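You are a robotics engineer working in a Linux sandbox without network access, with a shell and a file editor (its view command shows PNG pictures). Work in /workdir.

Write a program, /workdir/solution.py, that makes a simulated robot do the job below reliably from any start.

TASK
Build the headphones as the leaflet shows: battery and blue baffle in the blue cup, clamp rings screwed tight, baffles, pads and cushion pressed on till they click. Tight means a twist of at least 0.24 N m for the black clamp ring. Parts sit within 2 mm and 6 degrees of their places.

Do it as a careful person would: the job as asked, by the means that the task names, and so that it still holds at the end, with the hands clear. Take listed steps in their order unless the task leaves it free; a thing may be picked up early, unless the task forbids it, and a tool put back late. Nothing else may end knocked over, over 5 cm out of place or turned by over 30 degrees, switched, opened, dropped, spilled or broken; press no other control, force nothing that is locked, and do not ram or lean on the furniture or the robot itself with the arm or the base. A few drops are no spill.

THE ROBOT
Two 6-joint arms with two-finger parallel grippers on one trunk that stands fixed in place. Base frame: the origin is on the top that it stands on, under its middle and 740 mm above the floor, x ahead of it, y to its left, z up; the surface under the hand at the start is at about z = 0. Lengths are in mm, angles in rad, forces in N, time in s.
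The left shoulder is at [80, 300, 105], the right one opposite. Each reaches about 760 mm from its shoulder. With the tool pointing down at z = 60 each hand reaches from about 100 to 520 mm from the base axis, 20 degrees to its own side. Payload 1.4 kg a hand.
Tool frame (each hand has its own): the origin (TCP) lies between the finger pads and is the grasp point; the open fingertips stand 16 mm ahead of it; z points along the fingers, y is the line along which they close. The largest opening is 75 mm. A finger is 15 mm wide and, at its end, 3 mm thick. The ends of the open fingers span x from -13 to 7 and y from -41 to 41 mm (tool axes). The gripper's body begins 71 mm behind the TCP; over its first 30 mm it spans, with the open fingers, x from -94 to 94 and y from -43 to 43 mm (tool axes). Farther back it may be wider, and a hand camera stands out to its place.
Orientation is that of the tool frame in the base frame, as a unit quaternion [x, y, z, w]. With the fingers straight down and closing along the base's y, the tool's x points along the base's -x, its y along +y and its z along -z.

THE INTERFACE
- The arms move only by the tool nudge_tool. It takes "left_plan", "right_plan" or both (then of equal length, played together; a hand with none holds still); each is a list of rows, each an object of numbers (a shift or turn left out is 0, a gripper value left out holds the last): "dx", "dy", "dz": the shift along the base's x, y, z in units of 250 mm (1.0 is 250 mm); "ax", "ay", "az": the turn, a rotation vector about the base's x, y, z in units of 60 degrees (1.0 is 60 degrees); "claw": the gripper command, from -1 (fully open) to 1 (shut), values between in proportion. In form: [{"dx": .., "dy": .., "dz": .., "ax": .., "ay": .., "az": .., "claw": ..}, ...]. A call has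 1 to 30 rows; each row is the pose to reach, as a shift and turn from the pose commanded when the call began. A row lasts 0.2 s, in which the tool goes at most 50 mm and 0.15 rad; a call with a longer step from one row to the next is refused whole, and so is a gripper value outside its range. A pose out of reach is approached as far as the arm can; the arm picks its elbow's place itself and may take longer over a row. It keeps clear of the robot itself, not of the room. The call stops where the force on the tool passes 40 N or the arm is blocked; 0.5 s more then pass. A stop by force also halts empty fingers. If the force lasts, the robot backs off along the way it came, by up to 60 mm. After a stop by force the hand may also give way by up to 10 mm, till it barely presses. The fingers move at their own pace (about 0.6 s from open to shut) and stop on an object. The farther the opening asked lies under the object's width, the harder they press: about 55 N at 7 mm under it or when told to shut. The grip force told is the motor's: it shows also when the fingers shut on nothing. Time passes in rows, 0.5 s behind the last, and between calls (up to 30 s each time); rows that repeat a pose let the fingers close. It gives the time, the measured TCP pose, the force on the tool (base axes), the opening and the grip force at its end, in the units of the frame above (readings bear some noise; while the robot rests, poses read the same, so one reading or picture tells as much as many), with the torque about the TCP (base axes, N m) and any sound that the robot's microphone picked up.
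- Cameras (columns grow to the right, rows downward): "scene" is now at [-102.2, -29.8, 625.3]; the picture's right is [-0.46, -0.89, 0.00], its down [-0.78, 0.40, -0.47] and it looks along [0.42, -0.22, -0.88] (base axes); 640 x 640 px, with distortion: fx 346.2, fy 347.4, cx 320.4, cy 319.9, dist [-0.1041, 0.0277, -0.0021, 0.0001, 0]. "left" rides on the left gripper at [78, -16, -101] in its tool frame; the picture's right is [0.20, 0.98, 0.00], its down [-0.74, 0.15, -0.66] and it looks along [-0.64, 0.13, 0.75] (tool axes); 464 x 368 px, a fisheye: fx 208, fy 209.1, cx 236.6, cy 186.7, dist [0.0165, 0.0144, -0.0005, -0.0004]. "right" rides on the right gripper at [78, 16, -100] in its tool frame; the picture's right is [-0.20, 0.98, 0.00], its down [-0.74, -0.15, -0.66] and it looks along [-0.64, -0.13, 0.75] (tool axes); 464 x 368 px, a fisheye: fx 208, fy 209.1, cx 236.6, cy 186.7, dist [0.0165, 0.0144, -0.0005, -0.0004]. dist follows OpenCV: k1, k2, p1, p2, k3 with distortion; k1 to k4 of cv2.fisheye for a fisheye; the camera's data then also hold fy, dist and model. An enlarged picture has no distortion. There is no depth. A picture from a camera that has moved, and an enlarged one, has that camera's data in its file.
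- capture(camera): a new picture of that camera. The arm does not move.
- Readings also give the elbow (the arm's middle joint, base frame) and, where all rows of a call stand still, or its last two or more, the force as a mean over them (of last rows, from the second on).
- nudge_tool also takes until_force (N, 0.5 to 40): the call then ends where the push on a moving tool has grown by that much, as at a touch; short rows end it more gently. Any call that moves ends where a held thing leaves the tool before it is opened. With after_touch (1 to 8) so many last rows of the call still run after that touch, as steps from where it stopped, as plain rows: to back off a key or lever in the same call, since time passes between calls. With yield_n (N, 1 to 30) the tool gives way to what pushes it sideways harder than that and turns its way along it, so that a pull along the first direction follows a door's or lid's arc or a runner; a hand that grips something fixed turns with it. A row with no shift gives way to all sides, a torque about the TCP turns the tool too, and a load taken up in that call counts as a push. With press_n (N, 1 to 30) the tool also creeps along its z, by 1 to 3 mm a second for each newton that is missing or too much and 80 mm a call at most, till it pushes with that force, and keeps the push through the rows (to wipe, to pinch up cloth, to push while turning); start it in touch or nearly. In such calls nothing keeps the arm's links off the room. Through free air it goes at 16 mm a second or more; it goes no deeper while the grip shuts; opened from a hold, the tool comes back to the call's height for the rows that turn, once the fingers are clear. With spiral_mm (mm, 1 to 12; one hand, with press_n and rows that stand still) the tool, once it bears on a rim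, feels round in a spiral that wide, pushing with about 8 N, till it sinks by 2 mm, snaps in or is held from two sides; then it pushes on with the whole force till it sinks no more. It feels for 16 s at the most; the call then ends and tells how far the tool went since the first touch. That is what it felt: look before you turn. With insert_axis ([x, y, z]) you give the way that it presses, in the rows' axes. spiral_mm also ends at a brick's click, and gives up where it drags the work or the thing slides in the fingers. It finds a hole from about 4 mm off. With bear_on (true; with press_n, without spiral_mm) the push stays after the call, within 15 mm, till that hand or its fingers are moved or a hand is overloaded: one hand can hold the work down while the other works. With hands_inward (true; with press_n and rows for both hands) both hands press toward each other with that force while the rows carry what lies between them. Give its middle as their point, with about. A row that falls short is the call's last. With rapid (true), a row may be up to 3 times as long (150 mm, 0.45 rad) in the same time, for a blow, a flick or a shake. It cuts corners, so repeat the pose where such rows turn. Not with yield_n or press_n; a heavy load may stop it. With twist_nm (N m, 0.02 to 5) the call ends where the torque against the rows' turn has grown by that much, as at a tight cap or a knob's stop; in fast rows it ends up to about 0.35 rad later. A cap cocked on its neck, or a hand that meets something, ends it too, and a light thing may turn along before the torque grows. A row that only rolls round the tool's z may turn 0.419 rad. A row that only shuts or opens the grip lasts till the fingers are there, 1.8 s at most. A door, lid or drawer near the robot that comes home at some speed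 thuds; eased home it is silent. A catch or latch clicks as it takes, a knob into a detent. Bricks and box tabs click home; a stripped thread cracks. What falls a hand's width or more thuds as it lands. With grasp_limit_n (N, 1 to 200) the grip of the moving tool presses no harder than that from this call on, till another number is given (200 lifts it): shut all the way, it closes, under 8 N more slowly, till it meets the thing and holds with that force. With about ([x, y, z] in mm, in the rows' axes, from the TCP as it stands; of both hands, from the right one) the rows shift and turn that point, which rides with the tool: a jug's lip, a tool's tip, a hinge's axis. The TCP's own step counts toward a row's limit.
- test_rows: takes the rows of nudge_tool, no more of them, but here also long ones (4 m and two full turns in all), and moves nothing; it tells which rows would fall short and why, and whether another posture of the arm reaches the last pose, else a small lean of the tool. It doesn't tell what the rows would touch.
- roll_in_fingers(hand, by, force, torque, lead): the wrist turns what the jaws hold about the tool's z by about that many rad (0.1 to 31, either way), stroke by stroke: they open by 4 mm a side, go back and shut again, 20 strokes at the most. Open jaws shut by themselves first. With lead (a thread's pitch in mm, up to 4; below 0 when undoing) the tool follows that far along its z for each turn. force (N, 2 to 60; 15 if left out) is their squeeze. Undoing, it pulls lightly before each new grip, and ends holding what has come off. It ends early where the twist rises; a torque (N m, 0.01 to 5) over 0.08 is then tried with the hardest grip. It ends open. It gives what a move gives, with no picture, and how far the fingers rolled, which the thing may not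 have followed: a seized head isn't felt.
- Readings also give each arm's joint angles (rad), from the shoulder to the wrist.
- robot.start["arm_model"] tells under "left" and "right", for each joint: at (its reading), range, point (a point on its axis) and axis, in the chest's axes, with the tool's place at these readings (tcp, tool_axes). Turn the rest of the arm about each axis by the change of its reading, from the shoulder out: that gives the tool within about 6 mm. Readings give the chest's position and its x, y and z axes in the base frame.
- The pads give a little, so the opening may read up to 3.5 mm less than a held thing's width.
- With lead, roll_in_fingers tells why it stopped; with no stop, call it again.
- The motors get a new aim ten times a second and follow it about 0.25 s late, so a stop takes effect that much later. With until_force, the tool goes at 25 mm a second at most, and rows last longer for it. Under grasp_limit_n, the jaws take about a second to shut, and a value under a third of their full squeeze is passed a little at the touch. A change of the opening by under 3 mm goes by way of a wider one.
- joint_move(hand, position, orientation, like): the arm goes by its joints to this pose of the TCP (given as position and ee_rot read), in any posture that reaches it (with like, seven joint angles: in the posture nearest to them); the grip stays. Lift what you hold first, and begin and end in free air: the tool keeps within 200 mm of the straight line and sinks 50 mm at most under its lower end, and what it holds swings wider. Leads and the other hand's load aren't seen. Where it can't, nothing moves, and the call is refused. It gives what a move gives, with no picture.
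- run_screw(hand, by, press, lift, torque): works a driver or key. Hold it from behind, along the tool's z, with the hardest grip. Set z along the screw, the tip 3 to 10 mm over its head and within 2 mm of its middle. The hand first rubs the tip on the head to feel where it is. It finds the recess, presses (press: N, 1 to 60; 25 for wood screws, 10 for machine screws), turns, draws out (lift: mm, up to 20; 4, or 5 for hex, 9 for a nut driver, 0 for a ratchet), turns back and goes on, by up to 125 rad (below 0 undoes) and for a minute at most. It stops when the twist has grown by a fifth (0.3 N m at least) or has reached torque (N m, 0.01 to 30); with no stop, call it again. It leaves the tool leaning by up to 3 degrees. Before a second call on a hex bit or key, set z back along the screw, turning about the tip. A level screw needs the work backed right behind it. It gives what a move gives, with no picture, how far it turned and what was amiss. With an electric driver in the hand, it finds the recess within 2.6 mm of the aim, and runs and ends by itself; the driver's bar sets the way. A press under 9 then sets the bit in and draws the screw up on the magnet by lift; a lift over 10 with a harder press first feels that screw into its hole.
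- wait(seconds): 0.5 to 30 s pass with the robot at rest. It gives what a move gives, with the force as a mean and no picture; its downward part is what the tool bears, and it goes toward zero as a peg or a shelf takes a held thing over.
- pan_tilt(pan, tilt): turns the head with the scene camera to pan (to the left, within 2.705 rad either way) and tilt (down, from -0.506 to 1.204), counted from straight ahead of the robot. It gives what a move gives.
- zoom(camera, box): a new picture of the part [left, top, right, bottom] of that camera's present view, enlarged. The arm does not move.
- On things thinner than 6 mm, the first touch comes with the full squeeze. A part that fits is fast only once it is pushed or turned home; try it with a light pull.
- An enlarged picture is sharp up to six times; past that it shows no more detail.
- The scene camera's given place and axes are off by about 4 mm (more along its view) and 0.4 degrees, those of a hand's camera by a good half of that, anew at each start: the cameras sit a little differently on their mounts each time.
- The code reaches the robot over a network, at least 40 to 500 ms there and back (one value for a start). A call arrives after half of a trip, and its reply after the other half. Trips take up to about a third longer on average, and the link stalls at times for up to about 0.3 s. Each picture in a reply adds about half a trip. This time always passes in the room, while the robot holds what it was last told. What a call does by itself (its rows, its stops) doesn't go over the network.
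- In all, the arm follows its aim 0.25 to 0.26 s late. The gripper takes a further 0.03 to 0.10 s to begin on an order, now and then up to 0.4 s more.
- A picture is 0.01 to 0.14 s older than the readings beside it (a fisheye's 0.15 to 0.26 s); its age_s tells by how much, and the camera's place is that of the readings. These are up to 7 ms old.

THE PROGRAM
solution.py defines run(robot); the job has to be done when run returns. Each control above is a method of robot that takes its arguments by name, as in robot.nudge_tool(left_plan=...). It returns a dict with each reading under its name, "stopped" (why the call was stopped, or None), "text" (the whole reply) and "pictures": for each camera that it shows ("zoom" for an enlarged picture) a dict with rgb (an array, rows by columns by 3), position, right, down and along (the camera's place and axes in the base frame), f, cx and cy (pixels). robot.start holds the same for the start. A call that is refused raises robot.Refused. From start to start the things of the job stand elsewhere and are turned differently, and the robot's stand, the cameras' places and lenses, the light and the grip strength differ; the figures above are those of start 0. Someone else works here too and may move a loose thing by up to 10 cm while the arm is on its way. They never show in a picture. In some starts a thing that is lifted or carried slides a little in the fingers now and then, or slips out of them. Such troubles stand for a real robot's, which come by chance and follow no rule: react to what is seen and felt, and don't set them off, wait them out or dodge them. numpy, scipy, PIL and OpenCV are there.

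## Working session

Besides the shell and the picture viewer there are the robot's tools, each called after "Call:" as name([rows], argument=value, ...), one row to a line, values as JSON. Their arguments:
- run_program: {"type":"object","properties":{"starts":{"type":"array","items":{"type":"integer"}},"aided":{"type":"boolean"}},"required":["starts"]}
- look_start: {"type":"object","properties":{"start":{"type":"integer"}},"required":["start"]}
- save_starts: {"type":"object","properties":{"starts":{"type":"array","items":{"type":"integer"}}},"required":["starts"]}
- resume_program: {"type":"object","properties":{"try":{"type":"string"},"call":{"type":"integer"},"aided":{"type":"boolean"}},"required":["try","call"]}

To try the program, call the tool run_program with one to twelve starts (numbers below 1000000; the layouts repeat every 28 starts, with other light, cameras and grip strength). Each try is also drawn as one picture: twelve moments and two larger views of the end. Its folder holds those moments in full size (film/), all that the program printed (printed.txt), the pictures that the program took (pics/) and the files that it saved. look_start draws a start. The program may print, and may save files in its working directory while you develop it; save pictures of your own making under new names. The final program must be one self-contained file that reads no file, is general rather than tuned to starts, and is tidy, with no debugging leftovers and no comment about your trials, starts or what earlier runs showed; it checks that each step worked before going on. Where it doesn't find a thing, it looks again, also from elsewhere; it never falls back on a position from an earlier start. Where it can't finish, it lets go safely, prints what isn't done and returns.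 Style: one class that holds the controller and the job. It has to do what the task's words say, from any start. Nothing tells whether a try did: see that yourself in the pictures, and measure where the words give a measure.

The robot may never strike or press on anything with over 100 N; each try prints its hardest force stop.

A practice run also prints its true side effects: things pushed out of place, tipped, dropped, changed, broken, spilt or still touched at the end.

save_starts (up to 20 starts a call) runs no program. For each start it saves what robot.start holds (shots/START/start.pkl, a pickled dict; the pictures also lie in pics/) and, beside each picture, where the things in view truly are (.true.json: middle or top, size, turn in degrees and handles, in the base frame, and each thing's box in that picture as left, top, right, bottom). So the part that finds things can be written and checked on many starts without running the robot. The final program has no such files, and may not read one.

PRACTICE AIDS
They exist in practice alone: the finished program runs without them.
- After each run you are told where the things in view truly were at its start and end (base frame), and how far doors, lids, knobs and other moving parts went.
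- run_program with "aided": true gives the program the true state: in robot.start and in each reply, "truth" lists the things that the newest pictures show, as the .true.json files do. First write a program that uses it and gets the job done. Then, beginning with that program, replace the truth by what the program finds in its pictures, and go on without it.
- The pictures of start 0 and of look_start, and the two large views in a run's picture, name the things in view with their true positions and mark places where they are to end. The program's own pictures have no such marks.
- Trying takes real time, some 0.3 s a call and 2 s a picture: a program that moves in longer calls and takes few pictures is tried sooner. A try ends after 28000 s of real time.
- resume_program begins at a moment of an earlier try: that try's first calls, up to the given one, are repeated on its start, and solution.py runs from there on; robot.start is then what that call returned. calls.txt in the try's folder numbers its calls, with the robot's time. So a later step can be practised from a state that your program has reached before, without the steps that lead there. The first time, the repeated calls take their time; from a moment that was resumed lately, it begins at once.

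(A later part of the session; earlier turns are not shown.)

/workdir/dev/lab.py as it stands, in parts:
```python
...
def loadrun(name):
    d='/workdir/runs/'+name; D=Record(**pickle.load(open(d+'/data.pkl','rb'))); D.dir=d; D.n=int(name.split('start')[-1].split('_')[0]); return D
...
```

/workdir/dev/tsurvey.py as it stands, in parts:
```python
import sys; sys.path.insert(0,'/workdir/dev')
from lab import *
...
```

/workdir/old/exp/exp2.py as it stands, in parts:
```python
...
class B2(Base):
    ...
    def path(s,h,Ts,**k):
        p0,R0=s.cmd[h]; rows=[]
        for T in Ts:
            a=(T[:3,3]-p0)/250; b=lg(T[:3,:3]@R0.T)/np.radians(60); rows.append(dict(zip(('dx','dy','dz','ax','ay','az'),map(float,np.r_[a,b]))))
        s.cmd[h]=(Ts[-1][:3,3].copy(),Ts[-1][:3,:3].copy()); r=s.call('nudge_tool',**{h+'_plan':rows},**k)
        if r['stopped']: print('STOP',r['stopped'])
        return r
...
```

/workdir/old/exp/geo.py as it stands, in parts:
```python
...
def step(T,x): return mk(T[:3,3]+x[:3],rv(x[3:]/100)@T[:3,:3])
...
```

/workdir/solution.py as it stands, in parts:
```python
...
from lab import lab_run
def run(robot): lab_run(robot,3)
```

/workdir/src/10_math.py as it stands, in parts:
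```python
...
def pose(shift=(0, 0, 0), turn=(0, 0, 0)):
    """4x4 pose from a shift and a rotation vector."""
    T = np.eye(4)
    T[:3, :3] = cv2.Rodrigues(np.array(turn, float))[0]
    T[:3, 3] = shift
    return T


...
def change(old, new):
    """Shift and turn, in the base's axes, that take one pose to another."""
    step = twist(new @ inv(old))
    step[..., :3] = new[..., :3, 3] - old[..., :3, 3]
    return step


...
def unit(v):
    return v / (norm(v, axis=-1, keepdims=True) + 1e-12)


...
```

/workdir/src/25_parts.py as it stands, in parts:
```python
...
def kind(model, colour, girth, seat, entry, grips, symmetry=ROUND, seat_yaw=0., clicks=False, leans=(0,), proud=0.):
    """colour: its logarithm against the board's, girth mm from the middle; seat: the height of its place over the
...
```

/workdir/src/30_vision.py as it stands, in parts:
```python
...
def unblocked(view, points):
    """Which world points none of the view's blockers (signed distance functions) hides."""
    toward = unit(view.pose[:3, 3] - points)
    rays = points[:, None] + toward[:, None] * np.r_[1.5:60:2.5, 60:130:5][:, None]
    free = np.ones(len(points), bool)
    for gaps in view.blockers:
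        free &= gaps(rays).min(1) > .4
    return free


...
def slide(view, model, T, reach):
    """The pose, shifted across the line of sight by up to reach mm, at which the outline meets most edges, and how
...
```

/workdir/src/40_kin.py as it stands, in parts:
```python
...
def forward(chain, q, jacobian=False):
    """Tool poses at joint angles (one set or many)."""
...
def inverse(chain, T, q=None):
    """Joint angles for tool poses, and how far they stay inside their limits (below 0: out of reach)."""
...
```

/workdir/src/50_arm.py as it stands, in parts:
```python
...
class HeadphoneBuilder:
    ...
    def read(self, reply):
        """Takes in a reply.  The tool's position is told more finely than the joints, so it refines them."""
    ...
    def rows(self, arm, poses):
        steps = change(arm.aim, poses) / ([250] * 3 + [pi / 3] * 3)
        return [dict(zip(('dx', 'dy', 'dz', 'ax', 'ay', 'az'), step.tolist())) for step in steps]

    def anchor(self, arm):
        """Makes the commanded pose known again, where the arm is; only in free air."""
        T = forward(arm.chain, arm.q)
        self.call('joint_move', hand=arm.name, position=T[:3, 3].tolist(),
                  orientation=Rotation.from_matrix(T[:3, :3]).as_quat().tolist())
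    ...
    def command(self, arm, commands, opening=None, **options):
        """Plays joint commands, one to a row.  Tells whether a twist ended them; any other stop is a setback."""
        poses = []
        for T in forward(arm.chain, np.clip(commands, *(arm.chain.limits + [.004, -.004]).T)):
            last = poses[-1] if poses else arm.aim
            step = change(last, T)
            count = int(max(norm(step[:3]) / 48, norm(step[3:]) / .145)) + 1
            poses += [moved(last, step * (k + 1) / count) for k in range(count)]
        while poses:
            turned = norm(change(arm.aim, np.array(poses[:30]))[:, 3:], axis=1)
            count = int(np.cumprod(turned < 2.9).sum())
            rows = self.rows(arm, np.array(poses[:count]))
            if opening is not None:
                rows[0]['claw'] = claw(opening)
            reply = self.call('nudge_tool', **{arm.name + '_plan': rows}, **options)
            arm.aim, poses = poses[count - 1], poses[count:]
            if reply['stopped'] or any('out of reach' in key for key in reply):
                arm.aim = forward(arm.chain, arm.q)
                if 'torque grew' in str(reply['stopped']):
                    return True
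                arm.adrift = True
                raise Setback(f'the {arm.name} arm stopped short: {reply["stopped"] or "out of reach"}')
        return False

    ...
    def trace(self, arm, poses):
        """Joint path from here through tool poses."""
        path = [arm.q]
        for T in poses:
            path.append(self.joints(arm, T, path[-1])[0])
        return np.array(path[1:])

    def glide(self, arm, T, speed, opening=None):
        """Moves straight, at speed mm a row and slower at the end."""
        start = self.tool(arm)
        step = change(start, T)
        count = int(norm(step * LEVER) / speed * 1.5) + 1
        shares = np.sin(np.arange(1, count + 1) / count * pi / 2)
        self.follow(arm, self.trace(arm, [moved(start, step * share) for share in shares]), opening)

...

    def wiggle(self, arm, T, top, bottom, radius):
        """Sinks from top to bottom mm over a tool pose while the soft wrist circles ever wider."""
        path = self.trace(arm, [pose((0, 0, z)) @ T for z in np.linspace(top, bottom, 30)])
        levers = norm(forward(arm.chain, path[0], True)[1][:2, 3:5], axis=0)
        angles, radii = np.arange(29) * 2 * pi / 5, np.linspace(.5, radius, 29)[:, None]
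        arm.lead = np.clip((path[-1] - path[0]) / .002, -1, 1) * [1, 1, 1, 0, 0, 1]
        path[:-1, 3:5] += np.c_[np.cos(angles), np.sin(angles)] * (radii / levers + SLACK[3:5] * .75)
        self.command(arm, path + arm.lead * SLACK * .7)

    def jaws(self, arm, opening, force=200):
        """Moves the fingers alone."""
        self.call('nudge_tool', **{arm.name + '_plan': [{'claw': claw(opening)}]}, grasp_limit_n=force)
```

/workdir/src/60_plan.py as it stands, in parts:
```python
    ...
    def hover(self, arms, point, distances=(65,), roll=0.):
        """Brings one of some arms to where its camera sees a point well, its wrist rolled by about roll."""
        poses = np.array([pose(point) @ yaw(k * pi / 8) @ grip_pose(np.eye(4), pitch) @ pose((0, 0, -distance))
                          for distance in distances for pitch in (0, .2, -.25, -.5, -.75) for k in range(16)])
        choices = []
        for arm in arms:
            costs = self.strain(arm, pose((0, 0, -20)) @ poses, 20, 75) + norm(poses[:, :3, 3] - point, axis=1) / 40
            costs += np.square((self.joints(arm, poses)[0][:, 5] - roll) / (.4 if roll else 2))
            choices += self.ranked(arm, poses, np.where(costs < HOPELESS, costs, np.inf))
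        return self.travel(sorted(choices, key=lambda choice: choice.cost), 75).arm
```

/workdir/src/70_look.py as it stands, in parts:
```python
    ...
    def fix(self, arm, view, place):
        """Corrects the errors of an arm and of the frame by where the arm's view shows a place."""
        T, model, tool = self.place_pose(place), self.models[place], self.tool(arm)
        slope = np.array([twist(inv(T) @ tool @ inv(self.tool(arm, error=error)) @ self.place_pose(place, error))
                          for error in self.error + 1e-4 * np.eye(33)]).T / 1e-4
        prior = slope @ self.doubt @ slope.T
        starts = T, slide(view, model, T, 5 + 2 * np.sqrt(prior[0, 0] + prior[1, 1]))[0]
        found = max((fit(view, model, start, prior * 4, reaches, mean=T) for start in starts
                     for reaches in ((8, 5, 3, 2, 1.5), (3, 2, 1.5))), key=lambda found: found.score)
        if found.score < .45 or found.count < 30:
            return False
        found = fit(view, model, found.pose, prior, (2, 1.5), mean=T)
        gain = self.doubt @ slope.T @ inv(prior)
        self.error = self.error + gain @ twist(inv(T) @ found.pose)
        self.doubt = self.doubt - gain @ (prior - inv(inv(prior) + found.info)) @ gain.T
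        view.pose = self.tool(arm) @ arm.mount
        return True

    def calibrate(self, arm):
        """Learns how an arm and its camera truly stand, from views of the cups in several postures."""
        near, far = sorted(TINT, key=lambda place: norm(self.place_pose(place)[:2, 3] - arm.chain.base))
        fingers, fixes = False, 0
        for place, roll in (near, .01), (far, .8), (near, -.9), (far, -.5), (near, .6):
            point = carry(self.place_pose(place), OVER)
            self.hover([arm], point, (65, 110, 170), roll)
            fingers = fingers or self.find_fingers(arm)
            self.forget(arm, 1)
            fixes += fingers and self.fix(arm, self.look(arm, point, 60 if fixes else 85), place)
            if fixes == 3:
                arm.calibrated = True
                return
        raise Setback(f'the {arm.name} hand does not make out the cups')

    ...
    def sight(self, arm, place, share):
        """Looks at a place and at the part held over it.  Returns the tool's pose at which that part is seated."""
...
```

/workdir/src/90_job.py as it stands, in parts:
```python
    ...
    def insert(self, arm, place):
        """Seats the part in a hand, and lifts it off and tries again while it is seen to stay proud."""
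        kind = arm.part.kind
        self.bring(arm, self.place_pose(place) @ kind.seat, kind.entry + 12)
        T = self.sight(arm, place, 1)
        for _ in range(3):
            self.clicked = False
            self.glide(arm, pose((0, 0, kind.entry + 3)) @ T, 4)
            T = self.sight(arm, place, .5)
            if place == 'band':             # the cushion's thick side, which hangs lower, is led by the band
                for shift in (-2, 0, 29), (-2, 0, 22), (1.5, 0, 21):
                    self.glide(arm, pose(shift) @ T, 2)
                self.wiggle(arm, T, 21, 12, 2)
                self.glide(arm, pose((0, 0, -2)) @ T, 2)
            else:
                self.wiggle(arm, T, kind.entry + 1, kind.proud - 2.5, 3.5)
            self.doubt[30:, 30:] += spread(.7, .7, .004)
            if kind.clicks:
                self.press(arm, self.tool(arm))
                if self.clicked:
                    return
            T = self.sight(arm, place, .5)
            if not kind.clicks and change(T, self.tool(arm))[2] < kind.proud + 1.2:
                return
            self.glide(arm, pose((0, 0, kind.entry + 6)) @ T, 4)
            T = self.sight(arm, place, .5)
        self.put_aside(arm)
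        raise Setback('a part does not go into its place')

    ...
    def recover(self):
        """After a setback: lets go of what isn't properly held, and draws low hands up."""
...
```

View /workdir/start0/pics/000_scene.png

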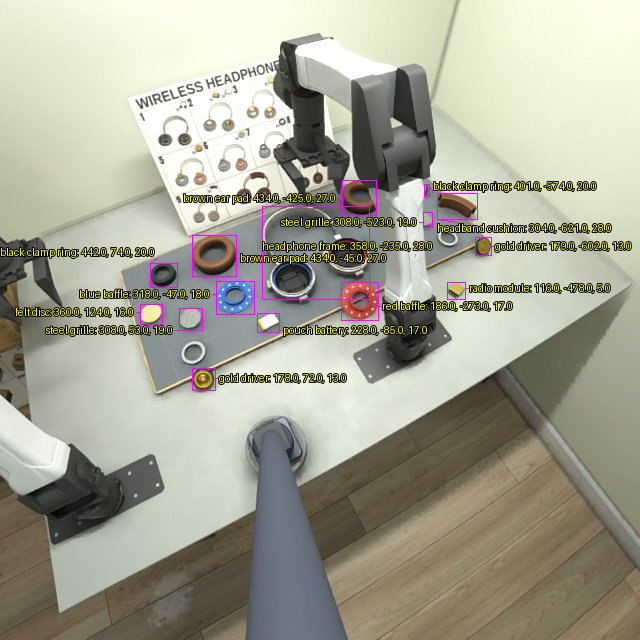

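```bash
cd /workdir && dev/lg 025_start46 xxxx 220; echo; dev/lg 025_start48 xxxx 160
```

```text
[0 0] STEP prepare cpu 0
[5 3] frame [360.94 -235.92] -0.11 0.92
[12 12] frame [358.99 -237.91] -0.12 0.91
[16 22] fingers left True [-1.12 1.38 0.02] 0.96
[17 22] fix blue True 0.94 [-0.1 -9.6 -2.2] 3.0 F [0 0.1 -0.1]
[17 22] SETBACK no way for the arm to get there ['calibrate', 'hover']
[18 22] ! test left hand would fall short: row 8, 9, 10, 11, 12, 13 (row 8: joint 4 at its end (1 is at the shoulder); short by 13.0 mm and 5.725 rad; another posture of the a
[19 22] ! test left hand would fall short: row 9, 10, 11, 12, 13 (row 9: joint 4 at its end (1 is at the shoulder); short by 32.0 mm and 5.533 rad; another posture of the arm 
[20 22] ! test left hand would fall short: row 8, 9, 10, 11, 12, 13 (row 8: joint 4 at its end (1 is at the shoulder); short by 20.0 mm and 5.742 rad; another posture of the a
[21 22] ! test left hand would fall short: row 9, 10, 11, 12, 13, 14 (row 9: joint 4 at its end (1 is at the shoulder); short by 40.0 mm and 5.236 rad; another posture of the 
[22 22] ! test left hand would fall short: row 7, 8, 9, 10, 11, 12, 13 (row 7: joint 4 at its end (1 is at the shoulder); short by 15.0 mm and 0.436 rad; another posture of th
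[23 22] ! test left hand would fall short: row 8, 9, 10, 11, 12, 13 (row 8: joint 4 at its end (1 is at the shoulder); short by 26.0 mm and 5.637 rad; another posture of the a
[24 22] ! test left hand would fall short: row 5, 7, 8, 9, 10, 11, 12, 13 (row 5: joint 4 at its end (1 is at the shoulder); short by 11.0 mm and 0.297 rad; another posture of
[25 22] ! test left hand would fall short: row 9, 10, 11, 12, 13, 14 (row 9: joint 4 at its end (1 is at the shoulder); short by 44.0 mm and 5.48 rad; another posture of the a
[26 22] ! test left hand would fall short: row 8, 9, 10, 11, 12, 13 (row 8: joint 4 at its end (1 is at the shoulder); short by 17.0 mm and 5.568 rad; another posture of the a
[27 22] ! test left hand would fall short: row 8, 9, 10, 11, 12, 13 (row 8: joint 6 at its end (1 is at the shoulder); short by 12.0 mm and 2.827 rad; another posture of the a
[28 22] ! test left hand would fall short: row 8, 9, 10, 11, 12, 13 (row 8: joint 4 at its end (1 is at the shoulder); short by 22.0 mm and 5.707 rad; another posture of the a
[29 22] ! test left hand would fall short: row 9, 10, 11, 12, 13, 14 (row 9: joint 6 at its end (1 is at the shoulder); short by 20.0 mm and 2.496 rad; another posture of the 
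[32 27] fingers left True [-0.03 -0.04 0.12] 0.97
[33 27] fix blue True 0.93 [-1 1.8 0.1] 0.9 F [0 -0.1 0 ]
[33 27] SETBACK no way for the arm to get there ['calibrate', 'hover']
[36 29] fingers left True [0.02 -0.05 0 ] 0.95
[37 29] fix blue True 0.93 [-0.7 0.8 0.1] 0.3 F [-0 -0.1 0 ]
[37 29] SETBACK no way for the arm to get there ['calibrate', 'hover']
[40 31] fingers left True [0.02 -0.03 0.05] 0.97
[41 31] fix blue True 0.93 [-0.3 0.4 0.2] 0.1 F [-0 -0.1 0 ]
[41 31] SETBACK no way for the arm to get there ['calibrate', 'hover']
[44 33] fingers left True [0.02 -0.04 -0.03] 0.97
[45 33] fix blue True 0.93 [-0.3 0.1 -0.1] 0.1 F [-0 -0.1 0.1]
[45 33] SETBACK no way for the arm to get there ['calibrate', 'hover']
[48 35] fingers left True [0.01 -0.02 0.05] 0.96
[49 35] fix blue True 0.93 [-0.2 0.1 0 ] 0.0 F [-0 -0.1 0.1]
[49 35] SETBACK no way for the arm to get there ['calibrate', 'hover']
[52 38] fingers left True [0.02 0 -0.06] 0.95
[53 38] fix blue True 0.94 [-1.9 -1.2 -0.3] 0.3 F [0 -0.1 0 ]
[53 38] SETBACK no way for the arm to get there ['calibrate', 'hover']
[54 38] ! test left hand would fall short: row 8, 9, 10, 11, 12, 13 (row 8: joint 4 at its end (1 is at the shoulder); short by 14.0 mm and 5.725 rad; another posture of the a
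[55 38] ! test left hand would fall short: row 8, 9, 10, 11, 12, 13 (row 8: joint 4 at its end (1 is at the shoulder); short by 24.0 mm and 5.428 rad; another posture of the a
[56 38] ! test left hand would fall short: row 8, 9, 10, 11, 12, 13 (row 8: joint 4 at its end (1 is at the shoulder); short by 23.0 mm and 5.742 rad; another posture of the a
[57 38] ! test left hand would fall short: row 9, 10, 11, 12, 13, 14 (row 9: joint 4 at its end (1 is at the shoulder); short by 41.0 mm and 5.236 rad; another posture of the 
[58 38] ! test left hand would fall short: row 8, 9, 10, 11, 12, 13 (row 8: joint 4 at its end (1 is at the shoulder); short by 20.0 mm and 5.585 rad; another posture of the a
[59 38] ! test left hand would fall short: row 8, 9, 10, 11, 12, 13 (row 8: joint 6 at its end (1 is at the shoulder); short by 13.0 mm and 2.74 rad; another posture of the ar
[60 38] ! test left hand would fall short: row 8 (row 8: joint 4 at its end (1 is at the shoulder); short by 99.0 mm and 5.725 rad; another posture of the arm reaches the last
[61 38] ! test left hand would fall short: row 9, 10, 11, 12, 13, 14 (row 9: joint 6 at its end (1 is at the shoulder); short by 21.0 mm and 2.443 rad; another posture of the 
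[62 38] ! test left hand would fall short: row 6, 7, 8, 9, 10, 11, 12 (row 6: joint 4 at its end (1 is at the shoulder); short by 20.0 mm and 0.401 rad; another posture of the
[63 38] ! test left hand would fall short: row 8, 9, 10, 11, 12, 13 (row 8: joint 4 at its end (1 is at the shoulder); short by 29.0 mm and 5.672 rad; another posture of the a
[64 38] ! test left hand would fall short: row 5, 6, 7, 8 (row 5: joint 4 at its end (1 is at the shoulder); short by 10.0 mm and 0.349 rad; another posture of the arm reaches
[65 38] ! test left hand would fall short: row 9, 10, 11, 12, 13, 14 (row 9: joint 4 at its end (1 is at the shoulder); short by 47.0 mm and 5.55 rad; another posture of the a
[65 38] SETBACK no way for the arm to get there ['calibrate', 'hover']
[65 38] STEP withdraw cpu 3
[68 50] END cpu 3 [('battery', 'blue')]

[0 0] STEP prepare cpu 1
[5 3] frame [349.74 -31.02] 0.26 0.88
[12 14] frame [349.29 -30.59] 0.25 0.80
[15 20] fingers left True [-1.84 2.72 2.5 ] 0.83
[16 20] fix blue False 0.22 [0 0 0.] 0.0 F [0 0 0.]
[19 24] fix red True 0.89 [-6.9 9.6 -2.9] 1.7 F [0.1 -0.1 0.1]
[22 29] fix blue True 0.95 [-4.7 -1.9 0.7] 1.3 F [0.3 -0.2 -0.8]
[25 33] fix red True 0.91 [0.2 1.2 -0.5] 0.4 F [0.4 -0.2 -0.8]
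[31 48] fingers right False [0 0 0.] 0.52
[34 52] fingers right True [1.23 0.48 3.42] 0.93
[35 52] fix blue True 0.87 [-7.3 3.4 -3.3] 2.0 F [0.5 -0.3 -0.9]
[38 56] fix red True 0.96 [-4.9 0.6 1 ] 2.5 F [0.9 -0.3 -0.4]
[41 59] fix blue True 0.92 [0.6 -1.3 -0.7] 0.7 F [0.9 -0.3 -0.4]
[60 96] survey 9 views; missing {'module': 1} []
[61 99] STEP assemble battery blue cpu 19
[64 103] see battery left 0.88 [0.7 -1.8 -0.6 -1.2 -0.7 -0.7] tilt 1 dz -0.8
[64 103] option left cost 1.5 pick 0.1 pitch 0.00 at [219 119 17.] stop None
[66 105] see battery left 0.87 [0.1 -0.3 -1.2 0.3 -0.2 -0 ] tilt 1 dz -1.1
[70 110] held 0.76 [-0.6 -0 -0.9 -0.3 -0.1 0.3] 24.9
[73 113] fix blue True 0.91 [0.5 0.7 0.7] 0.2 F [0.8 -0.3 -0.3]
[73 113] off [0.5 0.2 14.9 -0.4 -0.1 -0 ]
[75 115] fix blue True 0.87 [0.7 0.4 0.3] 0.1 F [0.8 -0.3 -0.3]
[75 115] off [-1.2 2.1 2.9 0.5 0.3 0.1]
[77 122] fix blue True 0.87 [-0.5 -0 0.5] 0.1 F [1 -0.3 -0.3]
[77 122] off [-0.4 2.3 2.6 0.6 -0.3 0.2]
[79 124] fix blue True 0.90 [-0.1 -0.5 -0.6] 0.1 F [1.1 -0.2 -0.3]
[79 124] off [-0.1 -0.2 7.6 0.2 -0 -0 ]
[81 126] fix blue True 0.89 [-0.4 -0.8 0.2] 0.1 F [1.1 -0.1 -0.4]
[81 126] off [-0 -0 5.3 0.2 -0.1 0.1]
[83 133] fix blue True 0.85 [0.3 0.4 0.4] 0.1 F [1 -0.3 -0.3]
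[83 133] off [0.3 0.6 0.5 -0.1 -0.1 -0.2]
[88 139] fix blue True 0.95 [-0.1 -0.5 0 ] 0.1 F [1 -0.1 -0.4]
[88 139] EXAMINE battery True 0.88 [0.3 -0.1 -0.7 -1.7 -0 -0 ] [([288, 31, 20], 0)]
[89 141] STEP assemble module red cpu 21
[126 204] survey 13 views; missing {} [('module', 1.31)]
[129 209] see module right 0.71 [3.3 5.1 2.4 0.6 0.4 0.4] tilt 1 dz 2.3
[129 209] option right cost 1.2 pick 0.2 pitch 0.20 at [102 -4 5.] stop None
[131 211] see module right 0.78 [0.7 0 1.8 -0.1 0.2 -0.5] tilt 1 dz 1.7
[135 216] held 0.81 [-0.6 0.1 -0.1 -0.4 -1.9 -0.2] 22.8
[138 221] fix red True 0.96 [0.4 1.4 1.7] 1.1 F [1.1 -0.4 -0.3]
[138 221] off [0.3 1.1 16.3 0.4 -0.6 -1.1]
[140 223] fix red True 0.97 [0.5 -0.3 0.5] 0.2 F [1 -0.3 -0.3]
[140 223] off [-1.1 -1.9 3.4 -0.3 0.3 0.1]
[142 230] fix red True 0.97 [0.3 -0.6 0.7] 0.1 F [0.9 -0.1 -0.4]
[142 230] off [-0.7 -1.9 2.7 -0.2 -0.1 0.1]
[144 232] fix red True 0.97 [0.7 -0.4 0.1] 0.1 F [0.7 0 -0.4]
[144 232] off [-0 -0.8 7.5 -0.1 0.1 0.1]
[146 234] fix red True 0.96 [0.2 -0.3 0.7] 0.1 F [0.7 0 -0.4]
[146 234] off [-0.8 0.1 4.7 0.1 0 0.1]
[148 241] fix red True 0.97 [-0.3 0.6 0.8] 0.2 F [0.8 -0.3 -0.3]
[148 241] off [-2.2 0.2 2.5 0.3 0.3 0.2]
[150 243] fix red True 0.98 [-0.2 0.4 -0.3] 0.1 F [0.9 -0.4 -0.3]
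[150 243] off [0.1 0.3 8.1 -0 -0 -0.5]
[152 244] fix red True 0.97 [-0.1 -0.1 0.5] 0.1 F [0.9 -0.4 -0.3]
[152 244] off [0.2 -0.4 5.3 0.2 0.1 -0 ]
[154 251] SLID 0.63 [-0.5 -0.2 0.5 0.2 -0.3 0.1]
[154 251] fix red True 0.97 [0.1 0.4 0.4] 0.1 F [0.8 -0.6 -0.3]
[154 251] off [0.7 0.1 -0.5 -0 -0.3 -0.2]
[159 258] fix red True 0.94 [-0.1 -0.3 -0.2] 0.1 F [0.9 -0.5 -0.3]
[159 258] EXAMINE module True 0.54 [0.7 0.2 -0.6 -0.1 1.7 -0.3] [([288, -101, 20], 0)]
[160 260] STEP assemble felt red cpu 37
[163 265] see felt right 0.92 [-9.4 -5.3 -2.3 0.9 0.9 0.3] tilt 19 dz -2.6
[163 265] option right cost 0.5 pick 0.2 pitch 0.20 at [346 -455 11.] stop None
[165 267] see felt right 0.94 [-0.1 0.5 -2.9 -0 0.2 0.1] tilt 19 dz -2.9
[169 273] held 0.97 [1 -0 0.6 0.2 -0.2 -0 ] 42.3
[172 279] fix red True 0.95 [0.3 -0.8 0.3] 0.1 F [0.9 -0.3 -0.3]
[172 279] off [-1 -1.1 18.3 0.2 0.1 -0 ]
[174 281] fix red True 0.97 [0.2 -0.2 0.1] 0.1 F [0.8 -0.2 -0.3]
[174 281] off [-1.7 -0.9 8.2 -0 0.2 -0 ]
[176 288] fix red True 0.93 [0.3 -0.2 0.5] 0.1 F [0.7 -0.1 -0.4]
[176 288] off [-0.8 -0.3 -0.3 -0.2 0.3 0 ]
[181 294] fix red True 0.94 [-0.4 0.1 -0.1] 0.0 F [0.8 -0.1 -0.3]
[181 294] EXAMINE felt True 0.94 [-1.3 -0.4 0.3 -0.2 0.4 -0 ] [([287, -101, 28], 0)]
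[183 297] STEP withdraw cpu 38
[185 303] END cpu 38 [('felt', 'blue')]
```

```bash
cd /workdir && cat > /tmp/a.py <<'E'
import sys; sys.path.insert(0,'/workdir/dev')
from lab import *
D=loadrun('025_start48')
for i,e in enumerate(D.log):
    if e['c']!='nudge_tool': continue
    for k,n in enumerate(('left','right')):
        if n+'_plan' in e['k'] and i+1<len(D.log) and 60<i<182:
            aim=D.log[i+1]['aim'][k]; q=e['q'][k]; q0=D.log[i-1]['q'][k]; ch=D.chains[k]
            qc=inverse(ch,aim,q)[0]
            rows=e['k'][n+'_plan']
            print(i+1,n[0],len(rows),'moved',((q-q0)*1e3).round(),'cmd-meas',((qc-q)*1e3).round(1),'mm',change(forward(ch,q),aim)[:3].round(1), e['r'][n+'_force'])
E
python3 /tmp/a.py | sed 's/  */ /g; s/\. / /g; s/\[ /[/g'
```

```text
63 l 19 moved [1170 256 -109 -340 -170 48.] cmd-meas [5.5 9.6 -8.2 -3.7 -3.3 4.3] mm [0.1 -3.7 -0.7] [-1.4, 2.4, -1.0]
65 l 4 moved [5 13 98 -125 -3 -11.] cmd-meas [4.2 3.8 10.9 -10.2 -2.2 -0.5] mm [-1.8 0.1 -3.5] [0.5, -0.6, 2.5]
67 l 6 moved [4 19 40 -61 7 9.] cmd-meas [5 6.5 7.3 -4.5 6.2 3.3] mm [-1.3 1.3 -3 ] [1.0, 0.9, 2.3]
68 l 1 moved [1 -0 1 -2 2 2.] cmd-meas [4.3 6.6 6.2 -2.7 4.3 1.5] mm [-1.4 1.3 -2.8] [1.0, -0.6, 1.7]
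69 l 5 moved [2 -29 -57 84 1 0.] cmd-meas [1.8 -7.6 -13.3 9.9 3.2 3.8] mm [1.2 -1.7 5 ] [1.7, 0.9, -2.6]
72 l 8 moved [11 394 -492 111 9 -47.] cmd-meas [5 11.6 2.9 1.6 4.4 -6.2] mm [-1.6 0.8 -4.3] [-0.2, 1.6, 1.5]
74 l 4 moved [4 18 25 -26 4 7.] cmd-meas [2 4.1 2.6 -5.2 2.6 0 ] mm [-0.1 -0.4 -2 ] [-0.5, 3.2, 1.5]
76 l 30 moved [-1 -3 6 -9 7 -0.] cmd-meas [0.8 15 16.6 -19.1 -8.7 -1 ] mm [-2.2 0.3 -9.4] [2.1, -3.3, 5.4]
78 l 3 moved [-2 -2 -23 22 -9 -7.] cmd-meas [-3.5 -10.2 -5.7 0.5 -5.7 -2.5] mm [1.5 -1.5 4.5] [0.4, -0.1, -2.4]
80 l 1 moved [-2 -0 11 -12 2 0.] cmd-meas [-3.5 -9.2 7.5 -4 -8.3 -5.3] mm [-0.3 0.6 1.1] [1.7, -3.4, 0.2]
82 l 30 moved [-0 1 19 -23 -2 -4.] cmd-meas [-1.5 13.7 11.6 -6.1 -1.6 -0.1] mm [-1.6 2.7 -7.3] [0.7, 0.1, 3.3]
84 l 2 moved [-0 -1 -1 1 0 -0.] cmd-meas [0.2 0.6 1.1 -1.4 -0.1 0.1] mm [-0.1 -0 -0.5] [0.7, -0.6, 0.3]
85 l 1 moved [0 -0 0 0 -0 0.] cmd-meas [-0 0.7 1 -1.5 -0.1 0.1] mm [-0 -0 -0.5] [-0.2, -0.1, -0.3]
86 l 8 moved [-0 -16 -118 143 0 -2.] cmd-meas [-1 -18.3 -4.2 1.7 -0.1 0.5] mm [1 -0.8 7.1] [0.0, -0.3, -2.0]
87 l 1 moved [-0 -3 -7 6 -1 2.] cmd-meas [-0.7 -15.3 2.6 -4.8 0.8 -1.5] mm [0.9 -0.5 4.4] [-0.8, 0.6, -1.5]
91 l 30 moved [-1559 -456 365 87 8 662.] cmd-meas [-4.9 -5.6 0.2 7.8 -1.8 1.2] mm [-2.1 -0.5 1.4] [3.3, 1.0, 1.2]
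92 l 1 moved [0 -0 0 0 -0 1.] cmd-meas [-5 -5.5 0.1 7.6 -1.7 0.2] mm [-2.1 -0.4 1.4] [2.4, 0.2, 0.5]
102 r 7 moved [-76 -108 197 164 -13 42.] cmd-meas [-6.6 -7.6 5.5 6.7 -6 -2.2] mm [-1.4 2.6 0.9] [1.8, -3.2, 0.6]
105 r 7 moved [77 105 -190 -162 16 -46.] cmd-meas [2.4 4.5 -5.1 -5.9 3.3 -2.4] mm [1.3 -2.4 -0.2] [-2.4, 2.2, -1.9]
107 l 7 moved [-195 -75 151 168 4 -66.] cmd-meas [-7.8 -4.1 4.2 6.2 2.3 -5.6] mm [-3.1 -0.6 0.5] [1.9, 1.5, 0.8]
110 l 7 moved [198 79 -160 -165 -10 63.] cmd-meas [0.4 7.6 -8.7 -5.9 -4.7 3.1] mm [3.6 1.3 -0 ] [-2.2, -1.4, -1.0]
112 r 17 moved [1070 47 -98 47 -5 18.] cmd-meas [6.2 8.4 -10.1 7.1 4.8 2.6] mm [0.8 1 0.4] [-3.7, -1.3, -1.6]
115 r 17 moved [-1070 -53 106 -49 16 -18.] cmd-meas [-4.9 -7.3 4.6 -4.1 -7.5 -2.4] mm [-0.2 0.2 0.5] [2.8, -2.0, 1.6]
117 l 28 moved [1434 -134 82 54 1 -780.] cmd-meas [4.2 -5.4 2.2 3.3 0.5 -8.8] mm [-1.1 0.4 0.6] [1.0, -0.1, 0.0]
120 l 21 moved [-774 426 -483 -148 12 787.] cmd-meas [-3.2 11.9 -12 -2.5 -0.3 7.9] mm [3.7 0.5 -0.9] [-3.5, 0.3, -1.7]
123 l 14 moved [-662 -298 409 94 -14 -11.] cmd-meas [-4.6 -4.1 1.5 2.7 -3.3 -1.1] mm [-1.2 -0.2 0.6] [3.0, 0.4, 0.8]
125 r 26 moved [2054 -188 176 12 -16 604.] cmd-meas [4.5 -5 4.8 1.7 3.4 5.6] mm [-1.3 -1.1 -0.2] [0.8, 1.5, 1.4]
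128 r 12 moved [363 225 30 -433 47 -390.] cmd-meas [5.8 10 1 -2.5 3.8 -4.4] mm [-0.8 -0 -2.9] [0.2, -1.8, 1.4]
130 r 4 moved [-10 43 54 -106 -10 -17.] cmd-meas [-4.3 7.6 7.8 -7.2 -7.4 -6.3] mm [0 -1.4 -3.9] [-1.0, 0.5, 2.1]
132 r 5 moved [-2 22 27 -47 -0 3.] cmd-meas [-6.8 6.9 10.2 -8.3 -9.9 4.2] mm [-0.2 -1.9 -4.2] [-0.7, 0.5, 2.3]
133 r 1 moved [-1 -0 0 0 0 -0.] cmd-meas [-5.5 7.1 10 -8.6 -10.1 4.3] mm [-0.6 -1.7 -4.2] [-0.1, 1.0, 2.5]
134 r 5 moved [-3 -27 -60 88 -2 -0.] cmd-meas [-0.9 -11.2 -7.7 4.7 -2.5 4.3] mm [0.1 2 5 ] [-0.9, -0.6, -2.4]
137 r 19 moved [-687 40 -70 85 83 459.] cmd-meas [-3.6 14.6 0.1 -1.1 3.6 2.5] mm [0.7 -1.5 -4.2] [-0.1, 1.1, 2.0]
139 r 5 moved [-1 23 26 -31 -3 -24.] cmd-meas [-3.6 6.3 2.7 -3.8 -3.7 -0.3] mm [0.1 -0.6 -2.4] [-1.0, -0.8, -0.1]
141 r 30 moved [3 -3 7 -10 3 2.] cmd-meas [-0.4 19.2 16.2 -19.4 -2.6 1.9] mm [-1.7 -0.9 -9.2] [1.6, 2.0, 6.9]
143 r 3 moved [2 -1 -20 23 -2 2.] cmd-meas [2.8 -7.5 -10.1 3.9 -4.6 5.4] mm [1 3.2 4.6] [-0.7, -0.8, -2.0]
145 r 1 moved [2 1 12 -16 -3 1.] cmd-meas [2.9 9.3 2.9 1.4 -1.1 6.3] mm [-2.1 -0.1 -3.2] [0.4, 0.5, 2.7]
147 r 30 moved [-2 1 10 -9 -4 -5.] cmd-meas [1.1 19.3 14.3 -17.5 6.4 6 ] mm [-0.9 -1.5 -8.9] [0.0, 0.1, 6.0]
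149 r 3 moved [-2 -2 -25 27 8 7.] cmd-meas [-2.1 -8.4 -6.1 1.5 3.4 -1.3] mm [2.4 0.3 3.8] [-2.3, -1.0, -2.0]
151 r 2 moved [-3 2 11 -16 -5 -12.] cmd-meas [-0.5 8.8 5.7 -0.2 0.4 -1.2] mm [-1.7 -1.7 -3.8] [0.6, 0.9, 2.6]
153 r 30 moved [2 7 14 -21 0 0.] cmd-meas [1.5 12.9 12.6 -7 3.3 2.5] mm [-2.6 -2.1 -6.6] [1.6, 2.3, 3.9]
155 r 2 moved [2 -0 -0 0 2 -0.] cmd-meas [-1.8 0.4 0.5 -0.2 -2.2 0.1] mm [-0 -0.2 -0.2] [0.0, 0.1, 0.5]
156 r 1 moved [1 -0 0 0 -0 0.] cmd-meas [-2.5 0.4 0.4 -0.2 -1.8 -0 ] mm [0.2 -0.4 -0.2] [0.5, 0.8, 0.4]
157 r 8 moved [-1 -36 -110 149 -2 -0.] cmd-meas [2.2 -10.8 -8.5 4.7 2 2 ] mm [1 1.4 5.1] [0.4, 0.0, -1.6]
158 r 1 moved [-1 -0 -3 2 0 -2.] cmd-meas [2.8 -10.7 -5.4 2.7 1.6 4.1] mm [0.5 1.4 4.3] [0.0, -1.1, -1.7]
162 r 22 moved [-1301 270 -273 161 -241 23.] cmd-meas [-4.3 10.6 2.9 -0.7 -5.5 -0.1] mm [-1 0 -3.6] [-2.2, 2.4, 1.1]
164 r 4 moved [-25 33 47 -52 -6 -37.] cmd-meas [-2.6 10.6 5.9 -5.3 -1.6 -0.5] mm [-1.2 0.1 -4.6] [-0.5, 0.0, 1.6]
166 r 8 moved [5 28 38 -66 1 2.] cmd-meas [5.2 9.5 8.5 -4.9 8.9 10.1] mm [-1.5 1.9 -5.2] [-0.4, -1.0, 1.9]
167 r 1 moved [3 0 0 -0 5 7.] cmd-meas [2.6 9.3 8.5 -4.7 3.7 3.2] mm [-1.7 1.7 -4.9] [1.1, -1.8, 2.8]
168 r 5 moved [1 -15 -59 81 -1 0.] cmd-meas [2.4 -18.4 -2.8 1.4 4.9 4.1] mm [1.3 -0.7 6.1] [0.2, -1.1, -2.2]
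171 r 24 moved [1322 -338 321 -205 253 9.] cmd-meas [3.4 14.9 0.8 -1.2 6.6 1.9] mm [-0.4 -0.4 -4.4] [3.1, 0.8, 2.3]
173 r 4 moved [3 13 26 -34 2 -0.] cmd-meas [2.7 10.8 2.6 -4.9 5.3 6.3] mm [-0.1 0.1 -3.7] [-0.7, -1.3, 0.9]
175 r 30 moved [0 16 18 -31 -0 -2.] cmd-meas [-0.6 8.3 15.9 -13.3 1.5 1.3] mm [-1.6 -1.8 -6.1] [0.7, 0.7, 2.8]
177 r 2 moved [1 -2 0 0 -0 0.] cmd-meas [-0.5 1.9 -0.1 -0 0.3 -0.1] mm [0.1 -0.2 -0.5] [-0.3, -0.9, 0.3]
178 r 1 moved [-1 -0 0 0 0 -0.] cmd-meas [-0 2 -0.2 -0.2 -0 0 ] mm [-0 -0 -0.5] [0.1, -0.2, -0.6]
179 r 8 moved [-1 -33 -117 150 -1 -2.] cmd-meas [0.2 -11 -5.5 3.6 0.4 1 ] mm [0.7 0.6 4.5] [0.2, -0.8, -2.1]
180 r 1 moved [-1 0 -0 -0 -1 0.] cmd-meas [1.2 -11.1 -5.4 3.8 1 0.8] mm [0.5 0.7 4.5] [0.4, -0.1, -0.7]
182 r 5 moved [-2 -10 -146 157 -1 -2.] cmd-meas [2.8 -0.8 140.8 -153.4 2 3 ] mm [-0 0.8 -35.1] [-1.1, -0.7, -1.7]
```

```bash
cd /workdir && python3 - <<'E'
import re
def sub(f,a,b,n=1):
    s=open('src/'+f).read(); assert s.count(a)>=1,(f,a); open('src/'+f,'w').write(s.replace(a,b) if n==0 else s.replace(a,b,n))
sub('50_arm.py','''        steps = change(arm.aim, poses) / ([250] * 3 + [pi / 3] * 3)
        return [dict(zip(('dx', 'dy', 'dz', 'ax', 'ay', 'az'), step.tolist())) for step in steps]
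''','''        steps = change(arm.aim, poses)
        for last, turn in zip(steps[:-1, 3:], steps[1:, 3:]):
            if norm(turn - last) > pi:      # past half a turn, keep going the same way round
                turn -= 2 * pi * unit(turn)
        steps /= [250] * 3 + [pi / 3] * 3
        return [dict(zip(('dx', 'dy', 'dz', 'ax', 'ay', 'az'), step.tolist())) for step in steps]
''')
s=open('src/50_arm.py').read(); a=s.index('    def wiggle'); b=s.index('    def jaws')
s=s[:a]+'''    def wiggle(self, arm, T, rim, bottom, radius):
        """Sinks past a rim, so many mm over a tool pose, to bottom mm over it.  The soft wrist circles meanwhile,
        the wider the harder it may be bearing on the rim."""
        rows, stages = np.arange(30), (0, 5, 24, 29)
        heights = np.interp(rows, stages, (rim + 3.5, rim + 1, max(rim - 4, bottom), bottom))
        radii = np.interp(rows, stages, (1, 1.5, radius, 0))
        path = self.trace(arm, [pose((0, 0, z)) @ T for z in heights])
        levers = norm(forward(arm.chain, path[0], True)[1][:2, 3:5], axis=0)
        arm.lead = np.clip((path[-1] - path[0]) / .002, -1, 1) * [1, 1, 1, 0, 0, 1]
        path[:, 3:5] += np.c_[np.cos(rows * 2 * pi / 5), np.sin(rows * 2 * pi / 5)] * radii[:, None] / levers
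        self.command(arm, path + arm.lead * SLACK * .7)

'''+s[b:]; open('src/50_arm.py','w').write(s)
sub('60_plan.py','for pitch in (0, .2, -.25, -.5, -.75) for k in range(16)])','for pitch in np.arange(-3, 4) / 4 for k in range(16)])')
sub('30_vision.py','np.r_[1.5:60:2.5, 60:130:5]','np.r_[1.5:60:2.5, 60:120:5, 120:250:8]')
sub('70_look.py','''            self.hover([arm], point, (65, 110, 170), roll)
''','''            try:
                self.hover([arm], point, (65, 110, 170), roll)
            except Setback:
                self.recover()
                continue
''')
sub('70_look.py','''        starts = T, slide(view, model, T, 5 + 2 * np.sqrt(prior[0, 0] + prior[1, 1]))[0]
''','''        reach, sight = 5 + 2 * np.sqrt(prior[0, 0] + prior[1, 1]), unit(T[:3, 3] - view.pose[:3, 3])
        depths = (-8, 0, 8) if reach > 15 else (0,)
        starts = [T] + [slide(view, model, pose(sight * depth) @ T, reach)[0] for depth in depths]
''')
sub('90_job.py','''        for _ in range(3):
            self.clicked = False
            self.glide(arm, pose((0, 0, kind.entry + 3)) @ T, 4)
            T = self.sight(arm, place, .5)
''','''        self.glide(arm, pose((0, 0, kind.entry + 6)) @ T, 3)
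        for _ in range(4):
            self.clicked = False
            T = self.sight(arm, place, .5)
''')
sub('90_job.py','self.wiggle(arm, T, 21, 12, 2)','self.wiggle(arm, T, 18, 12, 3)')
sub('90_job.py','self.wiggle(arm, T, kind.entry + 1, kind.proud - 2.5, 3.5)','self.wiggle(arm, T, kind.entry, kind.proud - 2.5, 6)')
sub('90_job.py','''            self.glide(arm, pose((0, 0, kind.entry + 6)) @ T, 4)
            T = self.sight(arm, place, .5)
        self.put_aside''','''            self.glide(arm, pose((0, 0, kind.entry + 6)) @ T, 3)
        self.put_aside''')
E
cat > dev/ed.py <<'E'
def sub(f,a,b,n=1):
    f='/workdir/src/'+f if '/' not in f else '/workdir/'+f
    s=open(f).read(); assert s.count(a)>=1,(f,a); open(f,'w').write(s.replace(a,b) if n==0 else s.replace(a,b,n))
def between(f,a,b,new):
    f='/workdir/src/'+f if '/' not in f else '/workdir/'+f
    s=open(f).read(); i=s.index(a); j=s.index(b,i+1) if b else len(s); open(f,'w').write(s[:i]+new+s[j:])
E
sed -i 's/lab_run(robot,3)/lab_run(robot)/' solution.py; cat solution.py; python3 -c "
import sys; sys.path.insert(0,'dev'); import lab"; sed -n '/def insert/,/def assemble/p' src/90_job.py
```

```text
import os,sys; os.environ['OMP_NUM_THREADS']=os.environ['OPENBLAS_NUM_THREADS']='1'; sys.path.insert(0,'/workdir/dev')
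from lab import lab_run
def run(robot): lab_run(robot)
    def insert(self, arm, place):
        """Seats the part in a hand, and lifts it off and tries again while it is seen to stay proud."""
        kind = arm.part.kind
        self.bring(arm, self.place_pose(place) @ kind.seat, kind.entry + 12)
        T = self.sight(arm, place, 1)
        self.glide(arm, pose((0, 0, kind.entry + 6)) @ T, 3)
        for _ in range(4):
            self.clicked = False
            T = self.sight(arm, place, .5)
            if place == 'band':             # the cushion's thick side, which hangs lower, is led by the band
                for shift in (-2, 0, 29), (-2, 0, 22), (1.5, 0, 21):
                    self.glide(arm, pose(shift) @ T, 2)
                self.wiggle(arm, T, 18, 12, 3)
                self.glide(arm, pose((0, 0, -2)) @ T, 2)
            else:
                self.wiggle(arm, T, kind.entry, kind.proud - 2.5, 6)
            self.doubt[30:, 30:] += spread(.7, .7, .004)
            if kind.clicks:
                self.press(arm, self.tool(arm))
                if self.clicked:
                    return
            T = self.sight(arm, place, .5)
            if not kind.clicks and change(T, self.tool(arm))[2] < kind.proud + 1.2:
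                return
            self.glide(arm, pose((0, 0, kind.entry + 6)) @ T, 3)
        self.put_aside(arm)
        raise Setback('a part does not go into its place')

    def assemble(self, name, place):
```

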